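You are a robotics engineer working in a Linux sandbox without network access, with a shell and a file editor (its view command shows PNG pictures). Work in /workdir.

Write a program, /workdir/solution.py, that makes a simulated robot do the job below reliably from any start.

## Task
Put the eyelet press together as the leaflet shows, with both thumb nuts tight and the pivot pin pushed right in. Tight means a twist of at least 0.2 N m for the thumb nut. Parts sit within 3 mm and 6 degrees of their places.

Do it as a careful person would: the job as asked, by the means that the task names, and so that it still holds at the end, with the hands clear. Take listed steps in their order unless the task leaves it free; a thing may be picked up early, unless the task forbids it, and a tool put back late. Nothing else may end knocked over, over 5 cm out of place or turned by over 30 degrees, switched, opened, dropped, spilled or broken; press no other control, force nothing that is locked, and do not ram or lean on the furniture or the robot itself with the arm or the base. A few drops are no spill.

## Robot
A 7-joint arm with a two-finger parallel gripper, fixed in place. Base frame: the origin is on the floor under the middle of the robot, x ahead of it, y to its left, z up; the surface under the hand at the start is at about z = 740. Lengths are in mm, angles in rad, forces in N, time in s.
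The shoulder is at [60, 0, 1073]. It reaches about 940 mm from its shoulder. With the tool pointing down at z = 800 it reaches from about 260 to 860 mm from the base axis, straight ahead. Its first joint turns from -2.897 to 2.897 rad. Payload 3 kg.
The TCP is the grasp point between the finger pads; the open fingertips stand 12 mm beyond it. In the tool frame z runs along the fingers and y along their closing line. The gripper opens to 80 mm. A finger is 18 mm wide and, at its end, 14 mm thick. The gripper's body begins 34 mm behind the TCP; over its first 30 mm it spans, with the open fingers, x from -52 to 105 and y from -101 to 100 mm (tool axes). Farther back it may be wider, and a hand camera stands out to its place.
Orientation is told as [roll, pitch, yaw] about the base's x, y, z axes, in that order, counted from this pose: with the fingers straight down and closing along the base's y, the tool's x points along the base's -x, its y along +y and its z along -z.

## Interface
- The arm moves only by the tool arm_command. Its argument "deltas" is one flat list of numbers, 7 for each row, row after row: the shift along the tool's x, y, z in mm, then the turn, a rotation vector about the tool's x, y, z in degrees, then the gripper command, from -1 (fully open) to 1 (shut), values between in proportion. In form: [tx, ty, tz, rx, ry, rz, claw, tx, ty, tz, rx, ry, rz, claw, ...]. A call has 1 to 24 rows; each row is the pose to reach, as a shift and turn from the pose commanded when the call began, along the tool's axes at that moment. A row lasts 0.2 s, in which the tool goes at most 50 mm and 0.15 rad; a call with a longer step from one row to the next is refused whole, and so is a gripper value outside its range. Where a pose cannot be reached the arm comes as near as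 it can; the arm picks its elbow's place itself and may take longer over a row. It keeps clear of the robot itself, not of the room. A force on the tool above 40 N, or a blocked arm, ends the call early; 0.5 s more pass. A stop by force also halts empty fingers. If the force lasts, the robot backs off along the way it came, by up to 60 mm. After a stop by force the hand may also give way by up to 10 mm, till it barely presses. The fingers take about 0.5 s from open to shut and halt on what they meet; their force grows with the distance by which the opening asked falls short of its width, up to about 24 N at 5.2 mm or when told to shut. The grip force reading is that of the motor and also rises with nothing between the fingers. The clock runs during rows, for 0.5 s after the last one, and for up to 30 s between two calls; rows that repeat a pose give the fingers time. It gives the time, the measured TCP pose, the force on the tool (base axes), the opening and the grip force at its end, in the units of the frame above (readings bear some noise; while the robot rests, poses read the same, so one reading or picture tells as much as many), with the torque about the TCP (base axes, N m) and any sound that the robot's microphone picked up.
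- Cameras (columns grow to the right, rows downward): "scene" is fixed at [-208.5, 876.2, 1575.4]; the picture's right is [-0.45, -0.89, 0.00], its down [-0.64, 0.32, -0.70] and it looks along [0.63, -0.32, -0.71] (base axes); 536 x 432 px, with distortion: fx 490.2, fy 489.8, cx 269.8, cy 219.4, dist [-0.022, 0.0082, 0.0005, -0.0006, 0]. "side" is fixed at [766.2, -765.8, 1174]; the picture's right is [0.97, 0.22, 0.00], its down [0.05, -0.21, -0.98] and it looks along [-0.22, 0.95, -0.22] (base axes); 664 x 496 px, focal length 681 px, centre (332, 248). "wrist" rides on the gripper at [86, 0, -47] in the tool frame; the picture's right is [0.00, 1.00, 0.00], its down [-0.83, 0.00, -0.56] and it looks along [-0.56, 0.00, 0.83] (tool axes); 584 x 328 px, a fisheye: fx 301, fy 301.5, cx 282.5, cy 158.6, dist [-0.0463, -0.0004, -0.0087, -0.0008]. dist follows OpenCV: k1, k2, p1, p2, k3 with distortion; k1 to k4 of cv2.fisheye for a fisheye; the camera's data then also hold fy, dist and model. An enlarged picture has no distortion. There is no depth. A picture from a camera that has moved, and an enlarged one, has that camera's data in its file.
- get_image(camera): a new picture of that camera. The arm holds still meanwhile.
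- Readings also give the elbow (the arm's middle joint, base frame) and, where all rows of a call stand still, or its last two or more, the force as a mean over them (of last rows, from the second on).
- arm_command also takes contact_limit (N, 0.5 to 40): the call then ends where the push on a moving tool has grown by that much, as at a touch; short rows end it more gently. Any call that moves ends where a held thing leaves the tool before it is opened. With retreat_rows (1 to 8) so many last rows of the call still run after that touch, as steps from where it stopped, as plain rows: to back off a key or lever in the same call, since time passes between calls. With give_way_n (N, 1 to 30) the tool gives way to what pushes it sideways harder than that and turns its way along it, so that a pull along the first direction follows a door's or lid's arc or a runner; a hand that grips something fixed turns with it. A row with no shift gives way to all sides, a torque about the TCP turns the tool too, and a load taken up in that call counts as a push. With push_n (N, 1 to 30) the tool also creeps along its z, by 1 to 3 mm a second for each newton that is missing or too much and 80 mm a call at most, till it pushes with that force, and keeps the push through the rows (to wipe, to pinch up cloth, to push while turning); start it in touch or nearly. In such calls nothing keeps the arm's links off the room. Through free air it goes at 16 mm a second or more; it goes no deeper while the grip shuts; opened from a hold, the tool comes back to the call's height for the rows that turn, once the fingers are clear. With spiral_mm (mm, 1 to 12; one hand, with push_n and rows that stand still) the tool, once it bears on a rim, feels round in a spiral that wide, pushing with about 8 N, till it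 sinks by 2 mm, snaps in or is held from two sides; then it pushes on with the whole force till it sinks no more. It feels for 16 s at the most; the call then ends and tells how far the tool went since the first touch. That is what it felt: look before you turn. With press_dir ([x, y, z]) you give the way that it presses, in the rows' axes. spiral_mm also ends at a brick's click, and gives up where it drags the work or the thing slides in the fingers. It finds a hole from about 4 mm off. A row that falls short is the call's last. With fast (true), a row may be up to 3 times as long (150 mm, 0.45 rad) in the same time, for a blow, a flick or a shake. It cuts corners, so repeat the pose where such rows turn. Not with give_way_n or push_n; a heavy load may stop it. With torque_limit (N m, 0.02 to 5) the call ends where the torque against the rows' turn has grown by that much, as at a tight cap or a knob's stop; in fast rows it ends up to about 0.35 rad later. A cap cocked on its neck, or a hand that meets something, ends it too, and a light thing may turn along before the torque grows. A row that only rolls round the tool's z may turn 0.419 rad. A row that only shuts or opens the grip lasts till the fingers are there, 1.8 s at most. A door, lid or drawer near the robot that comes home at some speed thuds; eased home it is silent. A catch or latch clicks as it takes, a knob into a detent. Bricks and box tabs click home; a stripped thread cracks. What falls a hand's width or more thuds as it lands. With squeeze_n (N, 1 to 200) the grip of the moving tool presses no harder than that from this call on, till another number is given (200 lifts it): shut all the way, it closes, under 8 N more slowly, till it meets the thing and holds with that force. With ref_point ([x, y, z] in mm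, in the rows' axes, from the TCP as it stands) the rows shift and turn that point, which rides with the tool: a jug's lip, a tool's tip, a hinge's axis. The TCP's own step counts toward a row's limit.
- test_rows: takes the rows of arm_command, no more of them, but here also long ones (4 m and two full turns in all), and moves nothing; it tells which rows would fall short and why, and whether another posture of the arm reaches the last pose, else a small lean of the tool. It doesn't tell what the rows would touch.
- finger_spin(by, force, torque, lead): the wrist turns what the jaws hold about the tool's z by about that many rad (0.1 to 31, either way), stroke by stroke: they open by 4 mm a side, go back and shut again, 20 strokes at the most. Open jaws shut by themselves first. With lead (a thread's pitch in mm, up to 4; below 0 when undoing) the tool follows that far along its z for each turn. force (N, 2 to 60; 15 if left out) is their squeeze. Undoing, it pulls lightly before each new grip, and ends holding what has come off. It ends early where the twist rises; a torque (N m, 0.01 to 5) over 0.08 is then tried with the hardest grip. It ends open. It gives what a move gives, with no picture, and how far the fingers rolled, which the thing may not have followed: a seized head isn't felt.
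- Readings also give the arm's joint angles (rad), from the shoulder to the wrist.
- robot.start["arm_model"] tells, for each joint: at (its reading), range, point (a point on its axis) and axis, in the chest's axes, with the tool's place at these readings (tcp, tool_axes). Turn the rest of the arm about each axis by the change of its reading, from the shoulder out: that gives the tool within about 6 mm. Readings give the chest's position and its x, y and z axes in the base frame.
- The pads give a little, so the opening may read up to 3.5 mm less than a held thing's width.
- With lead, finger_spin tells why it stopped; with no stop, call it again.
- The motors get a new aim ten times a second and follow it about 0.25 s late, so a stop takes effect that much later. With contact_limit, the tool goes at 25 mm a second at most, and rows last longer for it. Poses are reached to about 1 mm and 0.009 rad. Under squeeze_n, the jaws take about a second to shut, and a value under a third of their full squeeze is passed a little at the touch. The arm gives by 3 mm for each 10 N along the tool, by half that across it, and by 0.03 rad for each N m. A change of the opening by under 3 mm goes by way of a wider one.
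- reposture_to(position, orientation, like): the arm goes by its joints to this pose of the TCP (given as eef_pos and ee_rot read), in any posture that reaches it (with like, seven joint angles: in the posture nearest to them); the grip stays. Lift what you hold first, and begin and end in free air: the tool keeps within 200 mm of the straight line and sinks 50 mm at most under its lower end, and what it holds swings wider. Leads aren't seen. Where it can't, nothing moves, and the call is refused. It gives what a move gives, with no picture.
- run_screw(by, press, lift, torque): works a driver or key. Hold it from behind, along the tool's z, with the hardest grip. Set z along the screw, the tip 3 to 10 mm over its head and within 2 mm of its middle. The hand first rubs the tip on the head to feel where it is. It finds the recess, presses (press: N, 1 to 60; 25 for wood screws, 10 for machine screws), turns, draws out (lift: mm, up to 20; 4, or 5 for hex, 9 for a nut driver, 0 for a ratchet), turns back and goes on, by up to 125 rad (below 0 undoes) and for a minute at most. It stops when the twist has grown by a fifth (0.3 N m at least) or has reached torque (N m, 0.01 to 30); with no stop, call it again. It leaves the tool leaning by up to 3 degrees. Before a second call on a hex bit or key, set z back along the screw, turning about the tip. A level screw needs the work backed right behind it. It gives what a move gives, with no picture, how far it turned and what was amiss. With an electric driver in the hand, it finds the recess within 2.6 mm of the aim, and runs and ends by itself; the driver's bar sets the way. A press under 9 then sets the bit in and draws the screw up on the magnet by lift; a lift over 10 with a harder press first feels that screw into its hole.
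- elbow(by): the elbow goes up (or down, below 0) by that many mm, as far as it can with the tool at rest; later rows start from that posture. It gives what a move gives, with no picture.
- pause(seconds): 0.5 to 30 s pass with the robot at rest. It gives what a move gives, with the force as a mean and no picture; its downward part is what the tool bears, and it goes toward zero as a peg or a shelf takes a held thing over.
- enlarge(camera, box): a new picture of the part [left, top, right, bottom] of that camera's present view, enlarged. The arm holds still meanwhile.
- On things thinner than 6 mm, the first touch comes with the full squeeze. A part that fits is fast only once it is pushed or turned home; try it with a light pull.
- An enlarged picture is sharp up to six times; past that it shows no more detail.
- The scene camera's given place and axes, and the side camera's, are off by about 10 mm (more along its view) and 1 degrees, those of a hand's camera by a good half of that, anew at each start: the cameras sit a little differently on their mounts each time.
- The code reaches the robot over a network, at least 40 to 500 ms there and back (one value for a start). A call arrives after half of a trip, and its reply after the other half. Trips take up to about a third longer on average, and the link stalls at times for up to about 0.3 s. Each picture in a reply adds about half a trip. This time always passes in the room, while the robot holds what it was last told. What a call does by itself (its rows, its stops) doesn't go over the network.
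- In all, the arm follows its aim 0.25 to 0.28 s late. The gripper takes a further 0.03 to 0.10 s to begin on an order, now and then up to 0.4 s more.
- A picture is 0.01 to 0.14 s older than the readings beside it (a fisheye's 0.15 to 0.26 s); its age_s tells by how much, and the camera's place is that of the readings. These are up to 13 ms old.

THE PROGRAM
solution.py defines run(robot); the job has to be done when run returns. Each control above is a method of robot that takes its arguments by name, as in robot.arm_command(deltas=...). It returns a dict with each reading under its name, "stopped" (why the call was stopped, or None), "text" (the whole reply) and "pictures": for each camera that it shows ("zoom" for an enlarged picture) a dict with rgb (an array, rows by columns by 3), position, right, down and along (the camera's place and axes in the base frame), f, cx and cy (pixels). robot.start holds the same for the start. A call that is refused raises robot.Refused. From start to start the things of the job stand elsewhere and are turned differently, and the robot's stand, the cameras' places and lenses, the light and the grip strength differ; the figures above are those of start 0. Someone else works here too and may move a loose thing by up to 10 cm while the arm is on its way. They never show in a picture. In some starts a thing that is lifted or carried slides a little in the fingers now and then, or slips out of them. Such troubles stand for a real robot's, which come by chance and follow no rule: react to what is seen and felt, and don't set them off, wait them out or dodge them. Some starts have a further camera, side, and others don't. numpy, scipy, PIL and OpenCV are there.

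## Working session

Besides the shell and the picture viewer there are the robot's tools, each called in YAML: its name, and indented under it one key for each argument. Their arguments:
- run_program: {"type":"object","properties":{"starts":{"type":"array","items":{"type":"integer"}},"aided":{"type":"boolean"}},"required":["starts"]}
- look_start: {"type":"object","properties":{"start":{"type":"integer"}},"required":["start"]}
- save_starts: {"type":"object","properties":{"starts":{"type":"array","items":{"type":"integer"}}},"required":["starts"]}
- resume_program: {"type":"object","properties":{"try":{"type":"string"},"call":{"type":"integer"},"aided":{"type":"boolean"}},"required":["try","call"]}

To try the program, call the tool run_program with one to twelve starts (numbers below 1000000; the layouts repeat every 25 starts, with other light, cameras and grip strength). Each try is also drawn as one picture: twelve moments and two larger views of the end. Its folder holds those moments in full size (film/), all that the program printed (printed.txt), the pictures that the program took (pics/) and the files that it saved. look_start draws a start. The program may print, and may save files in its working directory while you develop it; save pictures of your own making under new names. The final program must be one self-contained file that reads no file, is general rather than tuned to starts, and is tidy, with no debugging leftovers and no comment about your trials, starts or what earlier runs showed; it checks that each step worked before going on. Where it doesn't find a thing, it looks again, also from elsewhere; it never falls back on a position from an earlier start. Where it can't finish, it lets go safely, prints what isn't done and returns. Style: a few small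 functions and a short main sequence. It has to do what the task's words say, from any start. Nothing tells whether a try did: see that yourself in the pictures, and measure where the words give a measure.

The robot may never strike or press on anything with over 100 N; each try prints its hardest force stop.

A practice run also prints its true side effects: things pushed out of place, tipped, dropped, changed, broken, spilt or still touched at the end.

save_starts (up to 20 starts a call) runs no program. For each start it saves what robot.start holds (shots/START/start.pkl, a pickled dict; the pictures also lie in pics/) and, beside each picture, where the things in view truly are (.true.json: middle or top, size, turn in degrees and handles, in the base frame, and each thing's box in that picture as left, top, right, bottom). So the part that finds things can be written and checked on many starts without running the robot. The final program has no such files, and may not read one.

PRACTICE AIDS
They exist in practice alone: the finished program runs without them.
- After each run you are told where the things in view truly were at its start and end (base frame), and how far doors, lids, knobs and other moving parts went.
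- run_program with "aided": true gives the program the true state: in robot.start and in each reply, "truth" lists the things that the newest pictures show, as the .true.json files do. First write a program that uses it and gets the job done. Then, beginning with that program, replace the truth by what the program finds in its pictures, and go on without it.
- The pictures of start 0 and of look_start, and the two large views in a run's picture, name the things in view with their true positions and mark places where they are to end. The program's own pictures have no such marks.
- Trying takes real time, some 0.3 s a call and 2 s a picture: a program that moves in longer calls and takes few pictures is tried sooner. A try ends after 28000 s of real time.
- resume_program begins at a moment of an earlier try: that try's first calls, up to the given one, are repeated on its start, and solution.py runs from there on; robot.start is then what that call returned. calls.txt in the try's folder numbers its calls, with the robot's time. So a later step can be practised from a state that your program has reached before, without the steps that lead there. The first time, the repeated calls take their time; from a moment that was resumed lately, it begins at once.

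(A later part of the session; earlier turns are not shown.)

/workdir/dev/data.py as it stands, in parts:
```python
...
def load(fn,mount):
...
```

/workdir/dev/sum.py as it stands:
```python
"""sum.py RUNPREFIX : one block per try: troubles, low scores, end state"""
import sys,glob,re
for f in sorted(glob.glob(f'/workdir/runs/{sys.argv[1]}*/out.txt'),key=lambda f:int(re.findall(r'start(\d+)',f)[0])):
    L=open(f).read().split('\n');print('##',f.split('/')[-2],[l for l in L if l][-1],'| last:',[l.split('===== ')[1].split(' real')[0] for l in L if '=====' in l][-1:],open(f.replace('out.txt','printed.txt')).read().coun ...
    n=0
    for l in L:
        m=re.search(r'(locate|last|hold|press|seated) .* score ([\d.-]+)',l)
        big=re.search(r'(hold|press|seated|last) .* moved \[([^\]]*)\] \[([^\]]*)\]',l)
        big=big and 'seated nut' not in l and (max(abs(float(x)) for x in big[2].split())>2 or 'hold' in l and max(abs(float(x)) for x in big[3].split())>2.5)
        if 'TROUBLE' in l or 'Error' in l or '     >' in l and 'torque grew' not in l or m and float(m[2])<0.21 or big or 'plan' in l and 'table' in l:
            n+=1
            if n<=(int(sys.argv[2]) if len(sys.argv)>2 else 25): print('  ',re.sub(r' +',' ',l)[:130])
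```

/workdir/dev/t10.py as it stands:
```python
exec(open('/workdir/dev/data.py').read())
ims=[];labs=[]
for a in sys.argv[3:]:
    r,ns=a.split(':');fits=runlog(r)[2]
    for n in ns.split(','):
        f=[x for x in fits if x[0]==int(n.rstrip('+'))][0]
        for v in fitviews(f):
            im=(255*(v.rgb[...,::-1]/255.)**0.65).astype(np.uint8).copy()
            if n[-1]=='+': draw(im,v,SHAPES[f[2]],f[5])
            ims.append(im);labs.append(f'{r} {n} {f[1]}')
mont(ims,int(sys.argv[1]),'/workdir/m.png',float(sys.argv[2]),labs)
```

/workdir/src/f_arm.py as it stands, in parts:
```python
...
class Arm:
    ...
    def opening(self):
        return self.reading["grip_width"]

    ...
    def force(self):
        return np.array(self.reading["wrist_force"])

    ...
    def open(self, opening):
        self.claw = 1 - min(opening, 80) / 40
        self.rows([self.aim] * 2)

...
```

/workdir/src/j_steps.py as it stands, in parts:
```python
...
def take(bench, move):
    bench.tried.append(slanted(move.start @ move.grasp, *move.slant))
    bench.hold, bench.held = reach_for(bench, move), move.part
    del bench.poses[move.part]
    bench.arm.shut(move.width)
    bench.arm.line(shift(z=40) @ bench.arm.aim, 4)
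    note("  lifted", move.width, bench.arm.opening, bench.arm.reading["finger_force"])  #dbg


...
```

run_program:
  starts: [52,66,63,34,35,36,40,43,48,49,25,26]
  aided: true

```text
start 52: the program ran to its end; ended at 1286 s after 623 calls; force stops 0; side effects: none; picture: runs/019_start52/film.png
truly, at the start (base frame, mm): press base middle [802.0, 15.0, 801.0], turned -167.0 degrees; lower die middle [652.0, -83.0, 758.0], turned 95.0 degrees; edge gauge middle [583.0, 408.0, 769.0], turned -120.0 degrees; column block middle [760.0, 374.0, 771.0], turned 65.0 degrees; press head middle [670.0, 359.0, 780.0], turned -97.0 degrees; return spring middle [847.0, -166.0, 751.0], turned -149.0 degrees; press ram middle [567.0, 127.0, 749.0], turned 66.0 degrees; press lever middle [738.0, -220.0, 809.0], turned -90.0 degrees; pivot pin middle [665.0, -221.0, 752.0], turned -90.0 degrees; thumb nut middle [530.0, -162.0, 748.0], turned -56.0 degrees; thumb nut middle [588.0, -341.0, 748.0], turned 22.0 degrees
truly, at the end (base frame, mm): press base middle [801.0, 16.0, 801.0], turned -167.0 degrees; lower die middle [865.0, 30.0, 775.0], turned -100.0 degrees; edge gauge middle [770.0, 9.0, 775.0], turned -167.0 degrees; column block middle [744.0, 3.0, 791.0], turned 12.0 degrees; press head middle [792.0, 14.0, 855.0], turned -167.0 degrees; return spring middle [865.0, 30.0, 856.0], turned -136.0 degrees; press ram middle [864.0, 30.0, 840.0], turned 94.0 degrees; press lever middle [836.0, 24.0, 929.0], turned -167.0 degrees; pivot pin middle [829.0, 29.0, 879.0], turned -165.0 degrees; thumb nut middle [770.0, 9.0, 853.0], turned 87.0 degrees; thumb nut middle [717.0, -3.0, 853.0], turned -7.0 degrees; eyelet press leaflet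 middle [918.0, 380.0, 873.0], turned -90.0 degrees; narrow cream tray middle [663.0, -187.0, 762.0], turned -90.0 degrees

start 66: the program ran to its end; ended at 1610 s after 756 calls; force stops 0; side effects: none; picture: runs/019_start66/film.png
truly, at the start (base frame, mm): press base middle [557.0, 501.0, 801.0], turned -45.0 degrees; lower die middle [865.0, 215.0, 754.0], turned -30.0 degrees; edge gauge middle [346.0, 558.0, 767.0], turned 121.0 degrees; column block middle [660.0, 608.0, 767.0], turned 170.0 degrees; press head middle [386.0, 716.0, 780.0], turned 133.0 degrees; return spring middle [742.0, 385.0, 755.0], turned -113.0 degrees; press ram middle [587.0, 356.0, 756.0], turned -96.0 degrees; press lever middle [818.0, 367.0, 809.0], turned -45.0 degrees; pivot pin middle [768.0, 314.0, 752.0], turned -45.0 degrees; thumb nut middle [682.0, 157.0, 748.0], turned 76.0 degrees; thumb nut middle [774.0, 197.0, 748.0], turned 94.0 degrees
truly, at the end (base frame, mm): press base middle [556.0, 499.0, 801.0], turned -45.0 degrees; lower die middle [510.0, 545.0, 775.0], turned -116.0 degrees; edge gauge middle [579.0, 476.0, 775.0], turned -45.0 degrees; column block middle [598.0, 457.0, 791.0], turned -45.0 degrees; press head middle [563.0, 492.0, 855.0], turned -45.0 degrees; return spring middle [511.0, 545.0, 856.0], turned 169.0 degrees; press ram middle [510.0, 545.0, 840.0], turned 91.0 degrees; press lever middle [531.0, 525.0, 929.0], turned -45.0 degrees; pivot pin middle [530.0, 516.0, 879.0], turned -45.0 degrees; thumb nut middle [578.0, 477.0, 853.0], turned 37.0 degrees; thumb nut middle [617.0, 438.0, 853.0], turned 110.0 degrees; narrow cream tray middle [741.0, 338.0, 762.0], turned -45.0 degrees; wide cream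 tray middle [376.0, 707.0, 746.0], turned -44.0 degrees
die: it does not go in
die: it is not in the fingers

start 63: the program ran to its end; ended at 1124 s after 454 calls; force stops 0; side effects: none; picture: runs/019_start63/film.png
truly, at the start (base frame, mm): press base middle [512.0, 481.0, 801.0], turned -137.0 degrees; lower die middle [795.0, 259.0, 754.0], turned 175.0 degrees; edge gauge middle [196.0, 651.0, 769.0], turned -48.0 degrees; column block middle [453.0, 607.0, 767.0], turned 29.0 degrees; press head middle [287.0, 719.0, 780.0], turned -52.0 degrees; return spring middle [862.0, 324.0, 751.0], turned -135.0 degrees; press ram middle [745.0, 502.0, 749.0], turned 44.0 degrees; press lever middle [747.0, 367.0, 809.0], turned -45.0 degrees; pivot pin middle [697.0, 314.0, 752.0], turned -45.0 degrees; thumb nut middle [555.0, 247.0, 748.0], turned -89.0 degrees; thumb nut middle [750.0, 155.0, 748.0], turned 56.0 degrees
truly, at the end (base frame, mm): press base middle [512.0, 481.0, 801.0], turned -137.0 degrees; lower die middle [559.0, 526.0, 775.0], turned -138.0 degrees; edge gauge middle [306.0, 411.0, 756.0], turned 7.0 degrees; column block middle [453.0, 607.0, 767.0], turned 29.0 degrees; press head middle [287.0, 719.0, 780.0], turned -52.0 degrees; return spring middle [862.0, 324.0, 751.0], turned -135.0 degrees; press ram middle [745.0, 502.0, 749.0], turned 44.0 degrees; press lever middle [747.0, 367.0, 809.0], turned -45.0 degrees; pivot pin middle [697.0, 314.0, 752.0], turned -45.0 degrees; thumb nut middle [555.0, 247.0, 748.0], turned -89.0 degrees; thumb nut middle [750.0, 155.0, 748.0], turned 56.0 degrees; wide cream tray middle [287.0, 719.0, 746.0], turned -52.0 degrees
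gauge: it is not in the fingers
gauge: it is no longer where it was
Not done: gauge, column, head, nut 1, nut 2, spring, ram, lever, pin

start 34: the program ran to its end; ended at 1494 s after 625 calls; force stops 0; side effects: none; picture: runs/019_start34/film.png
truly, at the start (base frame, mm): press base middle [663.0, -34.0, 801.0], turned -173.0 degrees; lower die middle [790.0, -319.0, 754.0], turned -150.0 degrees; edge gauge middle [532.0, 138.0, 766.0], turned 73.0 degrees; column block middle [747.0, 168.0, 771.0], turned -114.0 degrees; press head middle [663.0, 165.0, 780.0], turned -90.0 degrees; return spring middle [512.0, -168.0, 751.0], turned 101.0 degrees; press ram middle [651.0, -316.0, 753.0], turned 90.0 degrees; press lever middle [738.0, -369.0, 809.0], turned -90.0 degrees; pivot pin middle [665.0, -371.0, 752.0], turned -90.0 degrees; thumb nut middle [529.0, -294.0, 748.0], turned 148.0 degrees; thumb nut middle [600.0, -331.0, 752.0], turned -78.0 degrees; narrow cream tray middle [663.0, -335.0, 762.0], turned -90.0 degrees
truly, at the end (base frame, mm): press base middle [662.0, -34.0, 801.0], turned -174.0 degrees; lower die middle [727.0, -27.0, 775.0], turned 5.0 degrees; edge gauge middle [629.0, -38.0, 775.0], turned -174.0 degrees; column block middle [603.0, -41.0, 791.0], turned -174.0 degrees; press head middle [653.0, -36.0, 855.0], turned -174.0 degrees; return spring middle [727.0, -27.0, 856.0], turned 149.0 degrees; press ram middle [727.0, -28.0, 840.0], turned -87.0 degrees; press lever middle [698.0, -31.0, 929.0], turned -173.0 degrees; pivot pin middle [691.0, -24.0, 879.0], turned -174.0 degrees; thumb nut middle [631.0, -38.0, 853.0], turned 124.0 degrees; thumb nut middle [576.0, -44.0, 853.0],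 turned -154.0 degrees; wide cream tray middle [663.0, 165.0, 746.0], turned -90.0 degrees; eyelet press leaflet middle [918.0, 267.0, 873.0], turned -91.0 degrees; narrow cream tray middle [663.0, -335.0, 762.0], turned -90.0 degrees

start 35: the program ran to its end; ended at 1378 s after 662 calls; force stops 0; side effects: none; picture: runs/019_start35/film.png
truly, at the start (base frame, mm): press base middle [638.0, -96.0, 801.0], turned -84.0 degrees; lower die middle [588.0, -235.0, 758.0], turned -94.0 degrees; edge gauge middle [559.0, 287.0, 769.0], turned 78.0 degrees; column block middle [506.0, -22.0, 767.0], turned 165.0 degrees; press head middle [662.0, 213.0, 780.0], turned -96.0 degrees; return spring middle [588.0, -382.0, 755.0], turned 55.0 degrees; press ram middle [819.0, -168.0, 749.0], turned -101.0 degrees; press lever middle [738.0, -369.0, 809.0], turned -90.0 degrees; pivot pin middle [665.0, -371.0, 752.0], turned -90.0 degrees; thumb nut middle [506.0, -335.0, 748.0], turned -38.0 degrees; thumb nut middle [478.0, -445.0, 748.0], turned -7.0 degrees; wide cream tray middle [662.0, 213.0, 746.0], turned -96.0 degrees
truly, at the end (base frame, mm): press base middle [638.0, -95.0, 801.0], turned -84.0 degrees; lower die middle [632.0, -30.0, 775.0], turned -71.0 degrees; edge gauge middle [641.0, -127.0, 775.0], turned -84.0 degrees; column block middle [644.0, -154.0, 791.0], turned -84.0 degrees; press head middle [639.0, -104.0, 855.0], turned -84.0 degrees; return spring middle [631.0, -31.0, 856.0], turned -171.0 degrees; press ram middle [632.0, -30.0, 840.0], turned -2.0 degrees; press lever middle [634.0, -59.0, 929.0], turned -84.0 degrees; pivot pin middle [629.0, -66.0, 879.0], turned -85.0 degrees; thumb nut middle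 [647.0, -181.0, 853.0], turned 122.0 degrees; thumb nut middle [642.0, -126.0, 853.0], turned -3.0 degrees; narrow cream tray middle [663.0, -336.0, 762.0], turned -90.0 degrees; wide cream tray middle [662.0, 213.0, 746.0], turned -96.0 degrees
nut 2: row 2 steps farther than a row can; nothing moved
ram: the press is not to be seen

start 36: the program ran to its end; ended at 1345 s after 667 calls; force stops 0; side effects: none; picture: runs/019_start36/film.png
truly, at the start (base frame, mm): press base middle [562.0, 159.0, 801.0], turned -13.0 degrees; lower die middle [641.0, -234.0, 754.0], turned -39.0 degrees; edge gauge middle [590.0, 470.0, 769.0], turned 79.0 degrees; column block middle [754.0, 207.0, 767.0], turned 107.0 degrees; press head middle [730.0, 409.0, 780.0], turned 76.0 degrees; return spring middle [495.0, -23.0, 751.0], turned -90.0 degrees; press ram middle [782.0, -263.0, 749.0], turned 104.0 degrees; press lever middle [738.0, -119.0, 809.0], turned -90.0 degrees; pivot pin middle [665.0, -121.0, 752.0], turned -90.0 degrees; thumb nut middle [505.0, -160.0, 748.0], turned -23.0 degrees; thumb nut middle [566.0, -246.0, 748.0], turned 168.0 degrees; wide cream tray middle [673.0, 424.0, 746.0], turned -88.0 degrees
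truly, at the end (base frame, mm): press base middle [562.0, 159.0, 801.0], turned -13.0 degrees; lower die middle [498.0, 174.0, 775.0], turned -26.0 degrees; edge gauge middle [593.0, 152.0, 775.0], turned -13.0 degrees; column block middle [619.0, 145.0, 791.0], turned 166.0 degrees; press head middle [571.0, 158.0, 855.0], turned -14.0 degrees; return spring middle [499.0, 175.0, 856.0], turned 78.0 degrees; press ram middle [498.0, 175.0, 840.0], turned 82.0 degrees; press lever middle [527.0, 169.0, 929.0], turned -14.0 degrees; pivot pin middle [531.0, 161.0, 879.0], turned -15.0 degrees; thumb nut middle [592.0, 152.0, 853.0], turned 2.0 degrees; thumb nut middle [646.0, 139.0, 853.0], turned -156.0 degrees; narrow cream tray middle [663.0, -85.0, 762.0], turned -90.0 degrees; wide cream tray middle [673.0, 423.0, 746.0], turned -88.0 degrees
ram: the press is not to be seen

start 40: the program ran to its end; ended at 1823 s after 718 calls; force stops 0; side effects: press die is still touched; picture: runs/019_start40/film.png
truly, at the start (base frame, mm): press base middle [548.0, 417.0, 801.0], turned -52.0 degrees; lower die middle [722.0, 448.0, 754.0], turned 84.0 degrees; edge gauge middle [373.0, 616.0, 761.0], turned -56.0 degrees; column block middle [443.0, 677.0, 771.0], turned 151.0 degrees; press head middle [249.0, 545.0, 776.0], turned -38.0 degrees; return spring middle [568.0, 215.0, 751.0], turned -72.0 degrees; press ram middle [698.0, 224.0, 753.0], turned -132.0 degrees; press lever middle [818.0, 296.0, 809.0], turned -45.0 degrees; pivot pin middle [768.0, 243.0, 752.0], turned -45.0 degrees; thumb nut middle [689.0, 176.0, 752.0], turned 143.0 degrees; thumb nut middle [744.0, 150.0, 752.0], turned -12.0 degrees
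truly, at the end (base frame, mm): press base middle [548.0, 417.0, 801.0], turned -52.0 degrees; lower die middle [556.0, 81.0, 775.0], turned -73.0 degrees; edge gauge middle [373.0, 616.0, 761.0], turned -56.0 degrees; column block middle [443.0, 677.0, 771.0], turned 151.0 degrees; press head middle [249.0, 545.0, 776.0], turned -38.0 degrees; return spring middle [545.0, 462.0, 769.0], turned 113.0 degrees; press ram middle [698.0, 224.0, 753.0], turned -132.0 degrees; press lever middle [818.0, 296.0, 809.0], turned -45.0 degrees; pivot pin middle [768.0, 243.0, 752.0], turned -45.0 degrees; thumb nut middle [689.0, 176.0, 752.0], turned 143.0 degrees; thumb nut middle [744.0, 150.0, 752.0], turned -12.0 degrees; narrow cream tray middle [741.0, 267.0, 762.0], turned -45.0 degrees
die: it is no longer where it was
die: it does not go in
die: it is not in the fingers
die: it is not in the fingers
die: it is no longer where it was
die: it is no longer where it was
die: it is no longer where it was
die: it is no longer where it was
die: it is no longer where it was
die: it is no longer where it was
die: it is no longer where it was
die: it does not go in
Not done: die, gauge, column, head, nut 1, nut 2, spring, ram, lever, pin
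hand: something is in the way
hand: something is in the way
hand: something is in the way
hand: something is in the way
hand: something is in the way
hand: something is in the way
hand: something is in the way
hand: something is in the way
hand: something is in the way
hand: something is in the way
hand: something is in the way
hand: something is in the way

start 43: the program ran to its end; ended at 744 s after 271 calls; force stops 0; side effects: none; picture: runs/019_start43/film.png
truly, at the start (base frame, mm): press base middle [588.0, 425.0, 801.0], turned -160.0 degrees; lower die middle [638.0, 160.0, 754.0], turned 52.0 degrees; edge gauge middle [273.0, 614.0, 769.0], turned 100.0 degrees; column block middle [476.0, 625.0, 771.0], turned -48.0 degrees; press head middle [400.0, 596.0, 780.0], turned -48.0 degrees; return spring middle [720.0, 277.0, 755.0], turned 65.0 degrees; press ram middle [811.0, 208.0, 758.0], turned -170.0 degrees; press lever middle [818.0, 296.0, 809.0], turned -45.0 degrees; pivot pin middle [768.0, 244.0, 752.0], turned -45.0 degrees; thumb nut middle [589.0, 197.0, 748.0], turned -59.0 degrees; thumb nut middle [801.0, 90.0, 748.0], turned 96.0 degrees
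truly, at the end (base frame, mm): press base middle [588.0, 425.0, 801.0], turned -160.0 degrees; lower die middle [558.0, 146.0, 750.0], turned 53.0 degrees; edge gauge middle [273.0, 614.0, 769.0], turned 100.0 degrees; column block middle [476.0, 625.0, 771.0], turned -48.0 degrees; press head middle [400.0, 596.0, 780.0], turned -48.0 degrees; return spring middle [720.0, 277.0, 755.0], turned 65.0 degrees; press ram middle [811.0, 208.0, 758.0], turned -170.0 degrees; press lever middle [818.0, 296.0, 809.0], turned -45.0 degrees; pivot pin middle [768.0, 244.0, 752.0], turned -45.0 degrees; thumb nut middle [589.0, 197.0, 748.0], turned -59.0 degrees; thumb nut middle [801.0, 90.0, 748.0], turned 96.0 degrees; narrow cream tray middle [741.0, 267.0, 762.0], turned -45.0 degrees
die: it is not in the fingers
die: it is not in the fingers
die: it is not to be seen
die: it is not to be seen
die: there is no way to hold it
die: there is no way to hold it
die: there is no way to hold it
die: there is no way to hold it
die: there is no way to hold it
die: there is no way to hold it
die: there is no way to hold it
die: there is no way to hold it
Not done: die, gauge, column, head, nut 1, nut 2, spring, ram, lever, pin

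start 48: the program ran to its end; ended at 1325 s after 603 calls; force stops 0; side effects: none; picture: runs/019_start48/film.png
truly, at the start (base frame, mm): press base middle [601.0, -40.0, 801.0], turned -90.0 degrees; lower die middle [641.0, -385.0, 758.0], turned -63.0 degrees; edge gauge middle [650.0, 196.0, 761.0], turned -97.0 degrees; column block middle [738.0, 185.0, 771.0], turned -90.0 degrees; press head middle [496.0, 269.0, 776.0], turned -107.0 degrees; return spring middle [737.0, 18.0, 751.0], turned 147.0 degrees; press ram middle [506.0, -323.0, 750.0], turned -171.0 degrees; press lever middle [738.0, -320.0, 809.0], turned -90.0 degrees; pivot pin middle [665.0, -321.0, 752.0], turned -90.0 degrees; thumb nut middle [569.0, -298.0, 752.0], turned 37.0 degrees; thumb nut middle [622.0, -441.0, 748.0], turned 106.0 degrees; wide cream tray middle [663.0, 215.0, 746.0], turned -90.0 degrees
truly, at the end (base frame, mm): press base middle [600.0, -42.0, 801.0], turned -91.0 degrees; lower die middle [601.0, 23.0, 775.0], turned 179.0 degrees; edge gauge middle [600.0, -75.0, 775.0], turned -91.0 degrees; column block middle [600.0, -102.0, 791.0], turned -91.0 degrees; press head middle [600.0, -52.0, 855.0], turned -91.0 degrees; return spring middle [601.0, 23.0, 856.0], turned -157.0 degrees; press ram middle [601.0, 22.0, 840.0], turned -2.0 degrees; press lever middle [601.0, -6.0, 929.0], turned -91.0 degrees; pivot pin middle [594.0, -12.0, 879.0], turned -91.0 degrees; thumb nut middle [600.0, -74.0, 853.0], turned 134.0 degrees; thumb nut middle [599.0, -129.0, 853.0], turned -116.0 degrees; narrow cream tray middle [663.0, -285.0, 762.0], turned -90.0 degrees; wide cream tray middle [663.0, 215.0, 746.0], turned -90.0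 degrees
nut 2: it is not in the fingers

start 49: the program ran to its end; ended at 1290 s after 615 calls; force stops 0; side effects: none; picture: runs/019_start49/film.png
truly, at the start (base frame, mm): press base middle [317.0, -414.0, 801.0], turned 146.0 degrees; lower die middle [495.0, -407.0, 754.0], turned 11.0 degrees; edge gauge middle [484.0, -232.0, 765.0], turned 112.0 degrees; column block middle [507.0, -550.0, 767.0], turned 47.0 degrees; press head middle [630.0, -293.0, 780.0], turned 72.0 degrees; return spring middle [440.0, -596.0, 751.0], turned -152.0 degrees; press ram middle [184.0, -563.0, 756.0], turned -155.0 degrees; press lever middle [308.0, -740.0, 809.0], turned -132.0 degrees; pivot pin middle [253.0, -692.0, 752.0], turned -132.0 degrees; thumb nut middle [219.0, -498.0, 748.0], turned 49.0 degrees; thumb nut middle [113.0, -594.0, 748.0], turned -143.0 degrees; wide cream tray middle [633.0, -298.0, 746.0], turned -129.0 degrees
truly, at the end (base frame, mm): press base middle [316.0, -414.0, 801.0], turned 146.0 degrees; lower die middle [371.0, -451.0, 775.0], turned 33.0 degrees; edge gauge middle [289.0, -396.0, 775.0], turned 146.0 degrees; column block middle [267.0, -381.0, 791.0], turned -34.0 degrees; press head middle [309.0, -409.0, 855.0], turned 146.0 degrees; return spring middle [370.0, -451.0, 856.0], turned -102.0 degrees; press ram middle [371.0, -451.0, 840.0], turned -91.0 degrees; press lever middle [346.0, -434.0, 929.0], turned 146.0 degrees; pivot pin middle [345.0, -426.0, 879.0], turned 145.0 degrees; thumb nut middle [290.0, -397.0, 853.0], turned 58.0 degrees; thumb nut middle [244.0, -366.0, 853.0], turned -16.0 degrees; narrow cream tray middle [276.0, -664.0, 762.0], turned -132.0 degrees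; wide cream tray middle [633.0, -298.0, 746.0], turned -129.0 degrees
nut 1: it is not in the fingers

start 25: the program ran to its end; ended at 2321 s after 862 calls; force stops 0; side effects: none; picture: runs/019_start25/film.png
truly, at the start (base frame, mm): press base middle [486.0, 501.0, 801.0], turned -45.0 degrees; lower die middle [851.0, 345.0, 754.0], turned -43.0 degrees; edge gauge middle [339.0, 482.0, 765.0], turned 119.0 degrees; column block middle [197.0, 582.0, 767.0], turned 142.0 degrees; press head middle [347.0, 690.0, 780.0], turned -169.0 degrees; return spring middle [610.0, 552.0, 751.0], turned 115.0 degrees; press ram middle [496.0, 371.0, 750.0], turned 86.0 degrees; press lever middle [747.0, 367.0, 809.0], turned -45.0 degrees; pivot pin middle [697.0, 314.0, 752.0], turned -45.0 degrees; thumb nut middle [565.0, 361.0, 752.0], turned 126.0 degrees; thumb nut middle [622.0, 291.0, 752.0], turned -129.0 degrees
truly, at the end (base frame, mm): press base middle [486.0, 502.0, 801.0], turned -45.0 degrees; lower die middle [440.0, 548.0, 775.0], turned 140.0 degrees; edge gauge middle [509.0, 479.0, 775.0], turned -45.0 degrees; column block middle [528.0, 460.0, 791.0], turned -46.0 degrees; press head middle [493.0, 495.0, 855.0], turned -45.0 degrees; return spring middle [441.0, 548.0, 856.0], turned 62.0 degrees; press ram middle [440.0, 548.0, 840.0], turned -136.0 degrees; press lever middle [461.0, 527.0, 929.0], turned -45.0 degrees; pivot pin middle [460.0, 518.0, 879.0], turned -46.0 degrees; thumb nut middle [509.0, 479.0, 853.0], turned 72.0 degrees; thumb nut middle [547.0, 440.0, 853.0], turned -125.0 degrees; wide cream tray middle [317.0, 692.0, 746.0], turned -45.0 degrees; narrow cream tray middle [671.0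, 337.0, 762.0], turned -45.0 degrees; eyelet press leaflet middle [444.0, 932.0, 873.0], turned -46.0 degrees
column: it is not in the fingers
column: the fingers did not get round it
column: the fingers did not get round it
column: the fingers did not get round it
column: the fingers did not get round it
column: the fingers did not get round it
column: the fingers did not get round it
column: it is not in the fingers
column: it is no longer where it was
nut 1: it is not in the fingers

start 26: the program ran to its end; ended at 1496 s after 702 calls; force stops 0; side effects: none; picture: runs/019_start26/film.png
truly, at the start (base frame, mm): press base middle [557.0, 501.0, 801.0], turned -45.0 degrees; lower die middle [800.0, 289.0, 758.0], turned 148.0 degrees; edge gauge middle [229.0, 622.0, 765.0], turned 27.0 degrees; column block middle [678.0, 587.0, 767.0], turned -34.0 degrees; press head middle [359.0, 732.0, 780.0], turned -65.0 degrees; return spring middle [714.0, 347.0, 755.0], turned 2.0 degrees; press ram middle [437.0, 475.0, 749.0], turned 89.0 degrees; press lever middle [818.0, 367.0, 809.0], turned -45.0 degrees; pivot pin middle [768.0, 314.0, 752.0], turned -45.0 degrees; thumb nut middle [552.0, 146.0, 748.0], turned 126.0 degrees; thumb nut middle [731.0, 102.0, 748.0], turned 9.0 degrees; wide cream tray middle [370.0, 710.0, 746.0], turned -42.0 degrees
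truly, at the end (base frame, mm): press base middle [557.0, 501.0, 801.0], turned -45.0 degrees; lower die middle [511.0, 548.0, 775.0], turned 31.0 degrees; edge gauge middle [580.0, 478.0, 775.0], turned -45.0 degrees; column block middle [599.0, 459.0, 791.0], turned 135.0 degrees; press head middle [563.0, 494.0, 855.0], turned -45.0 degrees; return spring middle [510.0, 547.0, 856.0], turned 160.0 degrees; press ram middle [511.0, 547.0, 840.0], turned 51.0 degrees; press lever middle [531.0, 526.0, 929.0], turned -45.0 degrees; pivot pin middle [531.0, 518.0, 879.0], turned -45.0 degrees; thumb nut middle [579.0, 479.0, 853.0], turned -151.0 degrees; thumb nut middle [618.0, 440.0, 853.0], turned 20.0 degrees; narrow cream tray middle [741.0, 339.0, 762.0], turned -45.0 degrees; wide cream tray middle [370.0, 710.0, 746.0], turned -42.0 degrees
column: the fingers did not get round it
column: it is not in the fingers
column: something is in the way
```

```bash
cd /workdir; python dev/sum.py 019 12
```

```text
## 019_start25 862 2321s end real 3317 | last: ['pin'] 
   40 110s plan lever table cost 2.06 0.09 0.08 slant (0, 0) at [ 18.61 0. 116.65] z [ 0.17 0. -0.98] x [ 0.98 -0. 0.17]
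   44 136s plan lever table cost 2.06 0.09 0.08 slant (0, 0) at [ 18.61 0. 116.65] z [ 0.17 0. -0.98] x [ 0.98 -0. 0.17]
   78 242s > REFUSED reposture_to it found no way there; nothing moved {'position': [439.9142090199883, 548.2597046816749, 959.818675
   162 445s TROUBLE column it is not in the fingers
   167 456s [29] locate column score 0.04 moved [0.83 0.39 0. ] [-0. 0. -4.43]
   177 483s plan column table cost 5.75 1.99 14.26 slant (0, 0) at [ 35.93 -10.3 27.5 ] z [-0.64 0.77 -0. ] x [-0.77 -0.64 0. ]
   188 537s TROUBLE column the fingers did not get round it
   194 549s plan column table cost 5.74 3.14 14.86 slant (0, 0) at [ 35.5 -10.6 27.5] z [-0.5 0.87 -0. ] x [ 0.87 0.5 -0. ]
   204 602s TROUBLE column the fingers did not get round it
   210 618s plan column table cost 6.27 4.57 13.23 slant (0, 0) at [ 42.43 -15.07 27.5 ] z [-0.77 0.64 -0. ] x [-0.64 -0.77 0. ]
   218 667s TROUBLE column the fingers did not get round it
   224 678s plan column table cost 5.84 3.65 16.16 slant (0, 0) at [-36.5 12.33 27.5 ] z [ 0.5 -0.87 0. ] x [ 0.87 0.5 -0. ]
## 019_start26 702 1496s end real 2426 | last: ['pin'] 
   122 265s plan column table cost 1.73 5.33 9.09 slant (-20, 0) at [ 0. 0. 50.] z [ 0. 0. -1.] x [-1. 0. 0.]
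   129 309s TROUBLE column the fingers did not get round it
   135 318s [23] locate column score 0.0 moved [-2.24 -0.92 0.04] [-0. 0. 1.74]
   154 360s TROUBLE column it is not in the fingers
   160 372s [29] locate column score 0.13 moved [-2.7 0.01 -0.01] [ 0. -0. 3.36]
   190 445s TROUBLE column something is in the way
   286 655s [52] last nut 1 score 0.55 moved [1.46 2.39 0. ] [ 0. -0. -0.45]
   554 1174s plan ram table cost 3.23 0.17 14.82 slant (0, 0) at [ -7. 0. -16.] z [1. 0. 0.] x [ 0. 0. -1.]
   597 1287s [80] hold ram score 0.48 moved [-2.2 0.19 2.96] [-0.16 -4.4 0.21]
## 019_start34 625 1493s end real 2170 | last: ['pin'] 
   471 1111s plan ram table cost 3.07 0.09 17.36 slant (0, 0) at [-7. 0. 7.] z [1. 0. 0.] x [ 0. 0. -1.]
   521 1248s [63] hold ram score 0.31 moved [-1.44 1.03 -2.69] [-0.98 0.11 1.36]
   531 1275s [64] hold ram score 0.39 moved [ 2.32 -0.11 2.25] [ 0.18 1.27 -0.1 ]
## 019_start35 662 1378s end real 2114 | last: ['pin'] 
   435 884s > REFUSED arm_command row 2 steps farther than a row can; nothing moved 
   436 884s TROUBLE nut 2 row 2 steps farther than a row can; nothing moved
   522 1061s [67] press head score 0.1 moved [-10.8 -2.62 0.01] [ 0.03 -0.02 8.13]
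   523 1063s > REFUSED reposture_to it found no way there; nothing moved {'position': [598.0738051073936, -97.37260761837251, 991.143
   530 1086s > REFUSED reposture_to it found no way there; nothing moved {'position': [632.2272892249778, -23.996228400647695, 1019.4
   536 1102s [69] press head score 0.09 moved [-12.25 -3.27 0.01] [ 0.02 -0.02 6.68]
   536 1102s TROUBLE ram the press is not to be seen
   607 1263s [80] hold lever score 0.33 moved [-1.31 0.53 2.63] [-0.47 -0.4 -0.18]
## 019_start36 667 1345s end real 2045 | last: ['pin'] 
   345 697s [50] press base score 0.2 moved [-0.98 1.3 0. ] [ 0. 0. -0.93]
   496 1000s > REFUSED reposture_to it found no way there; nothing moved {'position': [749.2817473918519, -147.93005960846432, 1035.5
   504 1020s [65] press head score 0.13 moved [ 0.65 0.81 -0.01] [-0. -0. 1.36]
   514 1039s [67] press head score 0.13 moved [ 0.6 1.13 -0.01] [-0. -0. 1.57]
   514 1039s TROUBLE ram the press is not to be seen
## 019_start40 718 1822s end real 2581 | last: ['die'] NOT DONE
   47 134s [11] last die score 0.01 moved [-0.82 0.42 0. ] [ 0. 0. -0.19]
   47 134s TROUBLE die it is no longer where it was
   52 145s [12] locate die score 0.01 moved [ 0.43 -2.87 0.03] [ 0. 0. -0.65]
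   166 458s [49] hold die score 0.24 moved [3.18 0. 6.27] [ 0.03 11.55 -0.02]
   204 528s [53] hold die score 0.26 moved [ 4.07 -0. -4.97] [-0.02 15.29 0.02]
   275 664s TROUBLE die it does not go in
   281 687s [56] hold die score 0.28 moved [3.36 0.1 5.23] [-0.11 1.66 0.18]
   291 710s [57] locate die score 0.03 moved [-2.96 -1.75 1.8 ] [0. 0. 2.01]
   320 780s TROUBLE die it is not in the fingers
   343 834s [67] hold die score 0.24 moved [3.1 0.06 3.17] [-0.1 14.77 -0.01]
   344 839s TROUBLE die it is not in the fingers
   350 850s [68] locate die score 0.06 moved [ 0.22 -3.57 -0. ] [ 0. -0. -2.36]
## 019_start43 271 744s end real 1389 | last: ['die'] NOT DONE
   54 131s TROUBLE die it is not in the fingers
   60 144s [10] locate die score 0.01 moved [ 2.25 4.37 -0. ] [-0. 0. 0.46]
   93 216s TROUBLE die it is not in the fingers
   99 227s [19] locate die score 0.04 moved [ 5.42 0.22 -0.14] [ 0.17 -0.55 -4.37]
   147 374s [38] locate die score 0.18 moved [-0.78 0.46 2.26] [ -2.05 1.33 -10.7 ]
   147 374s TROUBLE die it is not to be seen
   179 472s [50] locate die score 0.18 moved [-0.44 0.18 0.88] [ -2.04 1.29 -11.33]
   179 472s TROUBLE die it is not to be seen
   242 646s TROUBLE die there is no way to hold it
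   246 658s TROUBLE die there is no way to hold it
   250 669s TROUBLE die there is no way to hold it
   254 684s TROUBLE die there is no way to hold it
## 019_start48 603 1324s end real 2039 | last: ['pin'] 
   322 729s TROUBLE nut 2 it is not in the fingers
   502 1114s [58] press head score 0.46 moved [ 2.48 0.06 -0.01] [ 0. -0. -0.01]
   580 1282s [72] press head score 0.39 moved [-0.22 2.81 0.01] [-0. 0. 0.13]
   594 1308s [76] hold pin score 0.43 moved [-0.46 -0.01 -0.61] [ 0.01 -2.69 0.01]
   602 1323s [77] seated pin score 0.52 moved [-0.36 0.47 3.04] [ 0.3 0.18 -0.01]
## 019_start49 615 1290s end real 2029 | last: ['pin'] 
   144 319s [26] hold column score 0.49 moved [ 0.06 -0.02 6.57] [-0. 0.07 -0.09]
   213 468s TROUBLE nut 1 it is not in the fingers
   219 480s [36] locate nut 1 score 0.01 moved [-2.56 0.75 0. ] [-0. 0. -0.1]
   521 1092s [68] hold ram score 0.37 moved [-1.95 -0.18 2.78] [-0.02 5.31 0.26]
## 019_start52 623 1286s end real 1988 | last: ['pin'] 
   485 983s plan ram table cost 3.1 0.16 18.76 slant (0, 0) at [-4.7 0. 8.71] z [ 0.94 0. -0.34] x [-0.34 0. -0.94]
   528 1098s [62] press head score 0.2 moved [ 0.57 -0.1 0. ] [-0. -0. 0.19]
## 019_start63 454 1124s end real 1777 | last: ['gauge'] NOT DONE
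   88 198s TROUBLE gauge it is not in the fingers
   93 206s [17] locate gauge score 0.02 moved [-1. 4.97 -4.71] [ 8.79 -7.11 2.68]
   117 255s [24] locate gauge score 0.18 moved [0.18 4.65 2.47] [ -0.93 -10.01 1.88]
   140 334s plan gauge table cost 6.92 2.78 31.06 slant (-10, 0) at [-67.3 -12.8 21.74] z [0. 0.98 0.17] x [ 0. 0.17 -0.98]
   168 407s plan gauge table cost 6.68 0.09 30.44 slant (0, 0) at [-67.3 -7. 24. ] z [0. 1. 0.] x [ 0. -0. 1.]
   183 457s [36] hold gauge score 0.23 moved [2.89 0.23 9.81] [-0.58 8.23 -0.48]
   196 478s plan gauge table cost 6.68 0.05 30.93 slant (0, 0) at [-67.3 -7. 24. ] z [0. 1. 0.] x [ 0. 0. -1.]
   200 501s [38] last gauge score 0.0 moved [0.22 1.42 0.06] [-0.23 0.07 -0.28]
   200 501s TROUBLE gauge it is no longer where it was
   205 510s [39] locate gauge score 0.0 moved [-0.62 -4.27 0.52] [ -0.15 -1.28 -13.54]
   215 536s plan gauge table cost 6.68 0.21 33.06 slant (0, 0) at [-67.3 -7. 24. ] z [0. 1. 0.] x [ 0. 0. -1.]
   244 609s plan gauge table cost 6.72 0.37 30.51 slant (0, 0) at [-67.3 -8.86 22.44] z [0. 0.98 0.17] x [ 0. -0.17 0.98]
## 019_start66 756 1610s end real 2408 | last: ['pin'] 
   150 290s TROUBLE die it does not go in
   179 356s TROUBLE die it is not in the fingers
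   185 372s [21] locate die score 0.0 moved [-1.05 0.6 0. ] [-0. -0. -0.06]
```

```bash
cd /workdir && export OMP_NUM_THREADS=1; cat > dev/tr.py <<'E'
"""tr.py RUN part [a-b] : true resting poses of a part"""
import pickle,numpy as np,sys
st,log,fits,states=pickle.load(open(f'/workdir/runs/{sys.argv[1]}/log.pkl','rb'))
a,b=map(int,sys.argv[3].split('-')) if len(sys.argv)>3 else (0,9999)
last=None;prev=None
for i,(n,k,r) in enumerate(log):
    ts=[t for t in r.get('truth') or [] if sys.argv[2] in t['name']]
    if not ts or 'eef_pos' not in r or not a<=i+1<=b: continue
    t=ts[0];held=r['finger_force']>3 and r['grip_width']>3 and np.linalg.norm(np.subtract(t['centre'],r['eef_pos']))<90
    v=np.r_[t['centre'],t['yaw'],t['tilt']]
    if len(sys.argv)>3 or (not held and (last is None or np.abs(v-last).max()>2.5)):
        print(i+1,n[:3],v.astype(int),'tcp',np.round(r['eef_pos']).astype(int),r['grip_width'],*(('| before',prev) if len(sys.argv)<4 else (np.round(r['wrist_force']),)));last=v
    prev=np.round(r['eef_pos']).astype(int)
E
for a in "019_start43 die" "019_start40 die" "019_start40 spring" "019_start66 die" "019_start63 gauge" "019_start25 column" "019_start26 column"; do echo "# $a"; python dev/tr.py $a | head -9; done
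```

```text
# 019_start43 die
1 rep [638 160 754  52   0] tcp [ 574  -50 1079] 79.9 | before None
48 arm [546 148 750  98  91] tcp [637 162 788] 32.2 | before [638 160 842]
93 arm [558 146 750  53  61] tcp [534 146 786] 0.1 | before [533 147 756]
# 019_start40 die
1 rep [722 448 754  84   0] tcp [ 658  -43 1100] 80.1 | before None
46 arm [669 444 750  95  91] tcp [722 448 843] 80.1 | before [722 447 930]
48 arm [629 441 750  95  91] tcp [722 445 931] 80.1 | before [722 448 843]
# 019_start40 spring
1 rep [568 215 751 -72   0] tcp [ 658  -43 1100] 80.1 | before None
284 arm [540  80 751  84   0] tcp [554  81 775] 32.5 | before [554  81 776]
320 arm [541  85 751  85   0] tcp [539  81 793] 0.0 | before [540  81 768]
344 arm [545 462 769 113   0] tcp [527 460 838] 0.1 | before [572 442 835]
# 019_start66 die
1 rep [865 215 754 -30   0] tcp [ 647  132 1100] 79.8 | before None
162 arm [555  72 754 147   0] tcp [555  72 765] 32.7 | before [555  72 765]
174 arm [542 -15 750 172  91] tcp [556  73 789] 31.4 | before [556  74 842]
225 arm [ 509  546  775 -115    0] tcp [501 546 786] 32.7 | before [502 546 788]
# 019_start63 gauge
1 rep [196 651 769 -48   0] tcp [ 635  179 1100] 80.0 | before None
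88 rep [ 391  664  765 -102   96] tcp [ 506  320 1030] 0.0 | before [152 701 960]
161 arm [301 418 756 -79  96] tcp [290 484 772] 19.4 | before [290 484 772]
189 arm [173 474 756 -21  96] tcp [113 503 776] 19.4 | before [113 504 776]
198 arm [212 396 756 -17  96] tcp [113 505 836] 80.0 | before [113 504 929]
237 arm [330 468 756 -79  96] tcp [325 534 762] 19.6 | before [325 535 761]
266 arm [405 296 756 173  96] tcp [471 284 765] 19.5 | before [471 284 765]
297 arm [ 198  443  756 -112   96] tcp [231 501 763] 19.5 | before [231 501 763]
325 arm [324 385 756 -40  96] tcp [278 434 764] 19.6 | before [278 434 764]
# 019_start25 column
1 rep [197 582 767 142   0] tcp [ 622  222 1100] 80.1 | before None
162 arm [217 607 766 135  68] tcp [195 584 962] 0.0 | before [196 584 832]
288 arm [ 212  577  768 -167   65] tcp [243 571 822] 48.8 | before [243 571 780]
289 arm [ 210  571  763 -176   85] tcp [243 571 822] 0.0 | before [243 571 822]
307 arm [ 128  600  757 -166   90] tcp [250 573 842] 79.9 | before [250 574 930]
342 arm [365 371 784   3  90] tcp [366 361 822] 66.8 | before [366 361 822]
379 arm [528 459 791 -46   0] tcp [543 444 816] 45.8 | before [543 444 816]
# 019_start26 column
1 rep [678 587 767 -34   0] tcp [ 457  391 1062] 80.1 | before None
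127 arm [646 525 767 -34   0] tcp [678 586 812] 53.4 | before [678 586 864]
154 arm [631 532 767 -32   0] tcp [614 546 829] 0.1 | before [614 546 789]
200 arm [ 234  507  767 -115    0] tcp [249 541 792] 46.0 | before [249 542 791]
232 arm [598 459 791 135   0] tcp [599 459 818] 45.9 | before [599 459 818]
```

```bash
cd /workdir && export OMP_NUM_THREADS=1; sed 's/  */ /g' runs/019_start43/out.txt | awk '$1>=54 && $1<=147' | cut -c1-170 | grep -v -e 'search [^d]' -e 'identify [^d]'; python dev/tr.py 019_start43 die 84-94; echo;  sed 's/  */ /g' runs/019_start40/out.txt | awk '$1>=52 && $1<=166' | cut -c1-170 | grep -v -e 'search [^ds]' -e 'identify [^ds]'
```

```text
54 131s TROUBLE die it is not in the fingers
60 144s [10] locate die score 0.01 moved [ 2.25 4.37 -0. ] [-0. 0. 0.46]
64 153s search die [(0.26, 559, 149, 750), (0.19, 535, 144, 754), (0.17, 455, 788, 752), (0.17, 543, 137, 764), (0.16, 549, 556, 751), (0.14, 534, 156, 770)]
66 161s [11] identify die score 0.27 at [545.7 149.13 748.17]
66 161s [12] identify die score 0.1 at [550.84 143.4 755.32]
69 166s [13] identify die score 0.1 at [444.15 799.25 751.22]
72 171s [14] identify die score 0.1 at [541.01 144.34 752.17]
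74 176s [15] identify die score 0.05 at [556.33 572.8 751.24]
76 180s [16] identify die score 0.14 at [536.9 151. 757.61]
80 186s [17] locate die score 0.24 moved [ 0.05 -0.72 1.32] [0.16 0.65 0.96]
80 186s plan die seat cost 3.65 3.87 9.18 slant (0, 0) at [ 6.58 0. 26.39] z [-0.94 0. -0.34] x [-0.34 0. 0.94]
84 200s [18] last die score 0.54 moved [-0.74 0.06 1. ] [-0.19 0.57 -0.44]
91 212s down [ 1.42 -0.02 0.46]
93 216s TROUBLE die it is not in the fingers
99 227s [19] locate die score 0.04 moved [ 5.42 0.22 -0.14] [ 0.17 -0.55 -4.37]
103 235s search die [(0.21, 548, 149, 763), (0.17, 549, 139, 766), (0.14, 559, 148, 762), (0.12, 673, -285, 751), (0.11, 410, 438, 751), (0.11, 494, 548, 743)]
105 247s [20] identify die score 0.19 at [555.12 145.88 750.7 ]
105 247s [21] identify die score 0.17 at [552.67 146.16 753.18]
105 247s [22] identify die score 0.14 at [556.32 146.54 749.82]
107 250s [23] identify die score 0.01 at [ 683.48 -302.98 751.62]
109 254s [24] identify die score 0.05 at [424.75 449.65 751.34]
111 259s [25] identify die score 0.02 at [495.6 546.46 758.13]
130 312s search die [(0.2, 584, 647, 752), (0.2, 555, 140, 765), (0.2, 550, 145, 766), (0.19, 551, 150, 765), (0.17, 663, 784, 739), (0.17, 242, 601, 767)]
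133 343s [30] identify die score 0.07 at [594.75 638.16 750.61]
136 348s [31] identify die score 0.12 at [555.24 145.17 752.46]
136 348s [32] identify die score 0.2 at [555.21 145.07 751.96]
136 348s [33] identify die score 0.21 at [555.49 146.8 751.68]
139 353s [34] identify die score 0.04 at [667.14 782.92 754.1 ]
141 358s [35] identify die score 0.1 at [244.29 604.53 754.57]
143 364s [37] survey {'base': [587, 426, 801], 'leaflet': [437, 907, 871], 'narrow tray': [740, 267, 762], 'wide tray': [398, 597, 746], 'head': [399, 597, 780], 'column'
147 374s [38] locate die score 0.18 moved [-0.78 0.46 2.26] [ -2.05 1.33 -10.7 ]
147 374s TROUBLE die it is not to be seen
85 arm [546 148 750  98  91] tcp [534 148 833] 32.0 [ 0.  0. -0.]
86 arm [546 148 750  98  91] tcp [534 148 780] 32.0 [-0. -0.  0.]
87 arm [546 148 750  98  91] tcp [534 147 778] 32.0 [0. 0. 0.]
88 arm [546 148 750  98  91] tcp [534 146 779] 32.0 [-0. -0.  0.]
89 arm [546 148 750  98  91] tcp [534 146 777] 32.0 [ 0.  0. -0.]
90 arm [546 148 750  98  91] tcp [534 147 778] 32.0 [ 0. -0. -0.]
91 arm [546 148 750  98  91] tcp [533 147 756] 32.0 [ 0. -1. -0.]
92 arm [546 148 750  98  91] tcp [533 147 756] 18.6 [1. 0. 1.]
93 arm [558 146 750  53  61] tcp [534 146 786] 0.1 [-0.  0. -1.]
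94 arm [558 146 750  53  61] tcp [533 146 929] 0.1 [-0. -0. -0.]

52 145s [12] locate die score 0.01 moved [ 0.43 -2.87 0.03] [ 0. 0. -0.65]
56 155s search die [(0.12, 750, 245, 743), (0.11, 629, 436, 739), (0.09, 424, 549, 743)]
58 162s [13] identify die score 0.09 at [750.27 242.35 758.52]
60 166s [14] identify die score 0.05 at [627.12 439.71 754.47]
62 168s [15] identify die score 0.01 at [420.87 553.2 758.46]
86 247s search die [(0.24, 567, 214, 739), (0.14, 342, 897, 743), (0.1, 623, 435, 739), (0.09, 684, 317, 743)]
88 253s [25] identify die score 0.26 at [565.57 215.2 754.47]
91 259s [26] identify die score 0.09 at [343.83 898.34 754.47]
93 264s [27] identify die score 0.1 at [620.84 434.19 754.47]
95 268s [28] identify die score 0.15 at [684. 320.52 758.54]
95 268s search spring [(0.2, 346, 904, 739), (0.17, -48, 907, 739), (0.13, 621, 440, 739), (0.11, 729, 124, 743)]
97 275s [29] identify spring score 0.12 at [348.12 908.09 750.57]
99 278s [30] identify spring score 0.02 at [-51.52 908.98 750.57]
101 282s [31] identify spring score 0.12 at [619.95 441.66 750.57]
103 286s [32] identify spring score 0.15 at [727.37 125.95 754.6 ]
114 305s search spring [(0.21, 410, 841, 739), (0.17, -272, 742, 753), (0.13, 620, 439, 739), (0.11, 399, 561, 748), (0.1, -48, 907, 739), (0.1, 762, 230, 751)]
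117 329s [33] identify spring score 0.12 at [410.44 841.09 750.57]
119 334s [34] identify spring score 0.02 at [-281.39 732.59 753.73]
121 340s [35] identify spring score 0.11 at [619.44 441.87 750.57]
123 345s [36] identify spring score 0.1 at [410.27 571.44 749.06]
125 349s [37] identify spring score 0.02 at [-52.12 908.17 750.57]
128 355s [38] identify spring score 0.09 at [758.48 237.85 750.72]
136 366s search spring [(0.17, 410, 841, 739), (0.17, 348, 905, 739), (0.11, 620, 439, 739), (0.1, -48, 907, 739), (0.1, 771, 232, 751), (0.08, 400, 561, 747)]
138 391s [39] identify spring score 0.12 at [410.1 841.03 750.57]
140 394s [40] identify spring score 0.12 at [348.5 907.79 750.57]
142 398s [41] identify spring score 0.12 at [619.91 441.72 750.57]
144 403s [42] identify spring score 0.02 at [-51.77 909.04 750.57]
147 410s [43] identify spring score 0.05 at [765.55 245.64 750.83]
149 413s [44] identify spring score 0.09 at [412.75 567.8 747.7 ]
149 413s [45] survey {'base': [548, 417, 801], 'leaflet': [511, 838, 871], 'narrow tray': [741, 267, 762], 'wide tray': [388, 621, 746], 'head': [249, 545, 776], 'column'
153 424s [46] locate die score 0.24 moved [ 1.35 0.3 -0. ] [ 0. -0. -7.25]
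153 424s plan die seat cost 3.59 0.02 0.0 slant (0, 0) at [ 0. 0. 27.] z [ 0. 0. -1.] x [-1. 0. 0.]
156 436s [47] last die score 0.23 moved [-0.12 0.64 0. ] [-0. -0. 1.86]
159 445s down [-0.57 0.54 -0.91]
161 450s lifted 20 22.7 21.1
165 458s [48] press base score 0.44 moved [ 1.4 -1.08 0.01] [-0. -0.01 0.03]
166 458s [49] hold die score 0.24 moved [3.18 0. 6.27] [ 0.03 11.55 -0.02]
```

```bash
cd /workdir && export OMP_NUM_THREADS=1; python dev/t10.py 6 0.42 019_start43:17,18,38 019_start40:14,25 018_start41:16 019_start43:17+,18+
```

```text
(no output)
```

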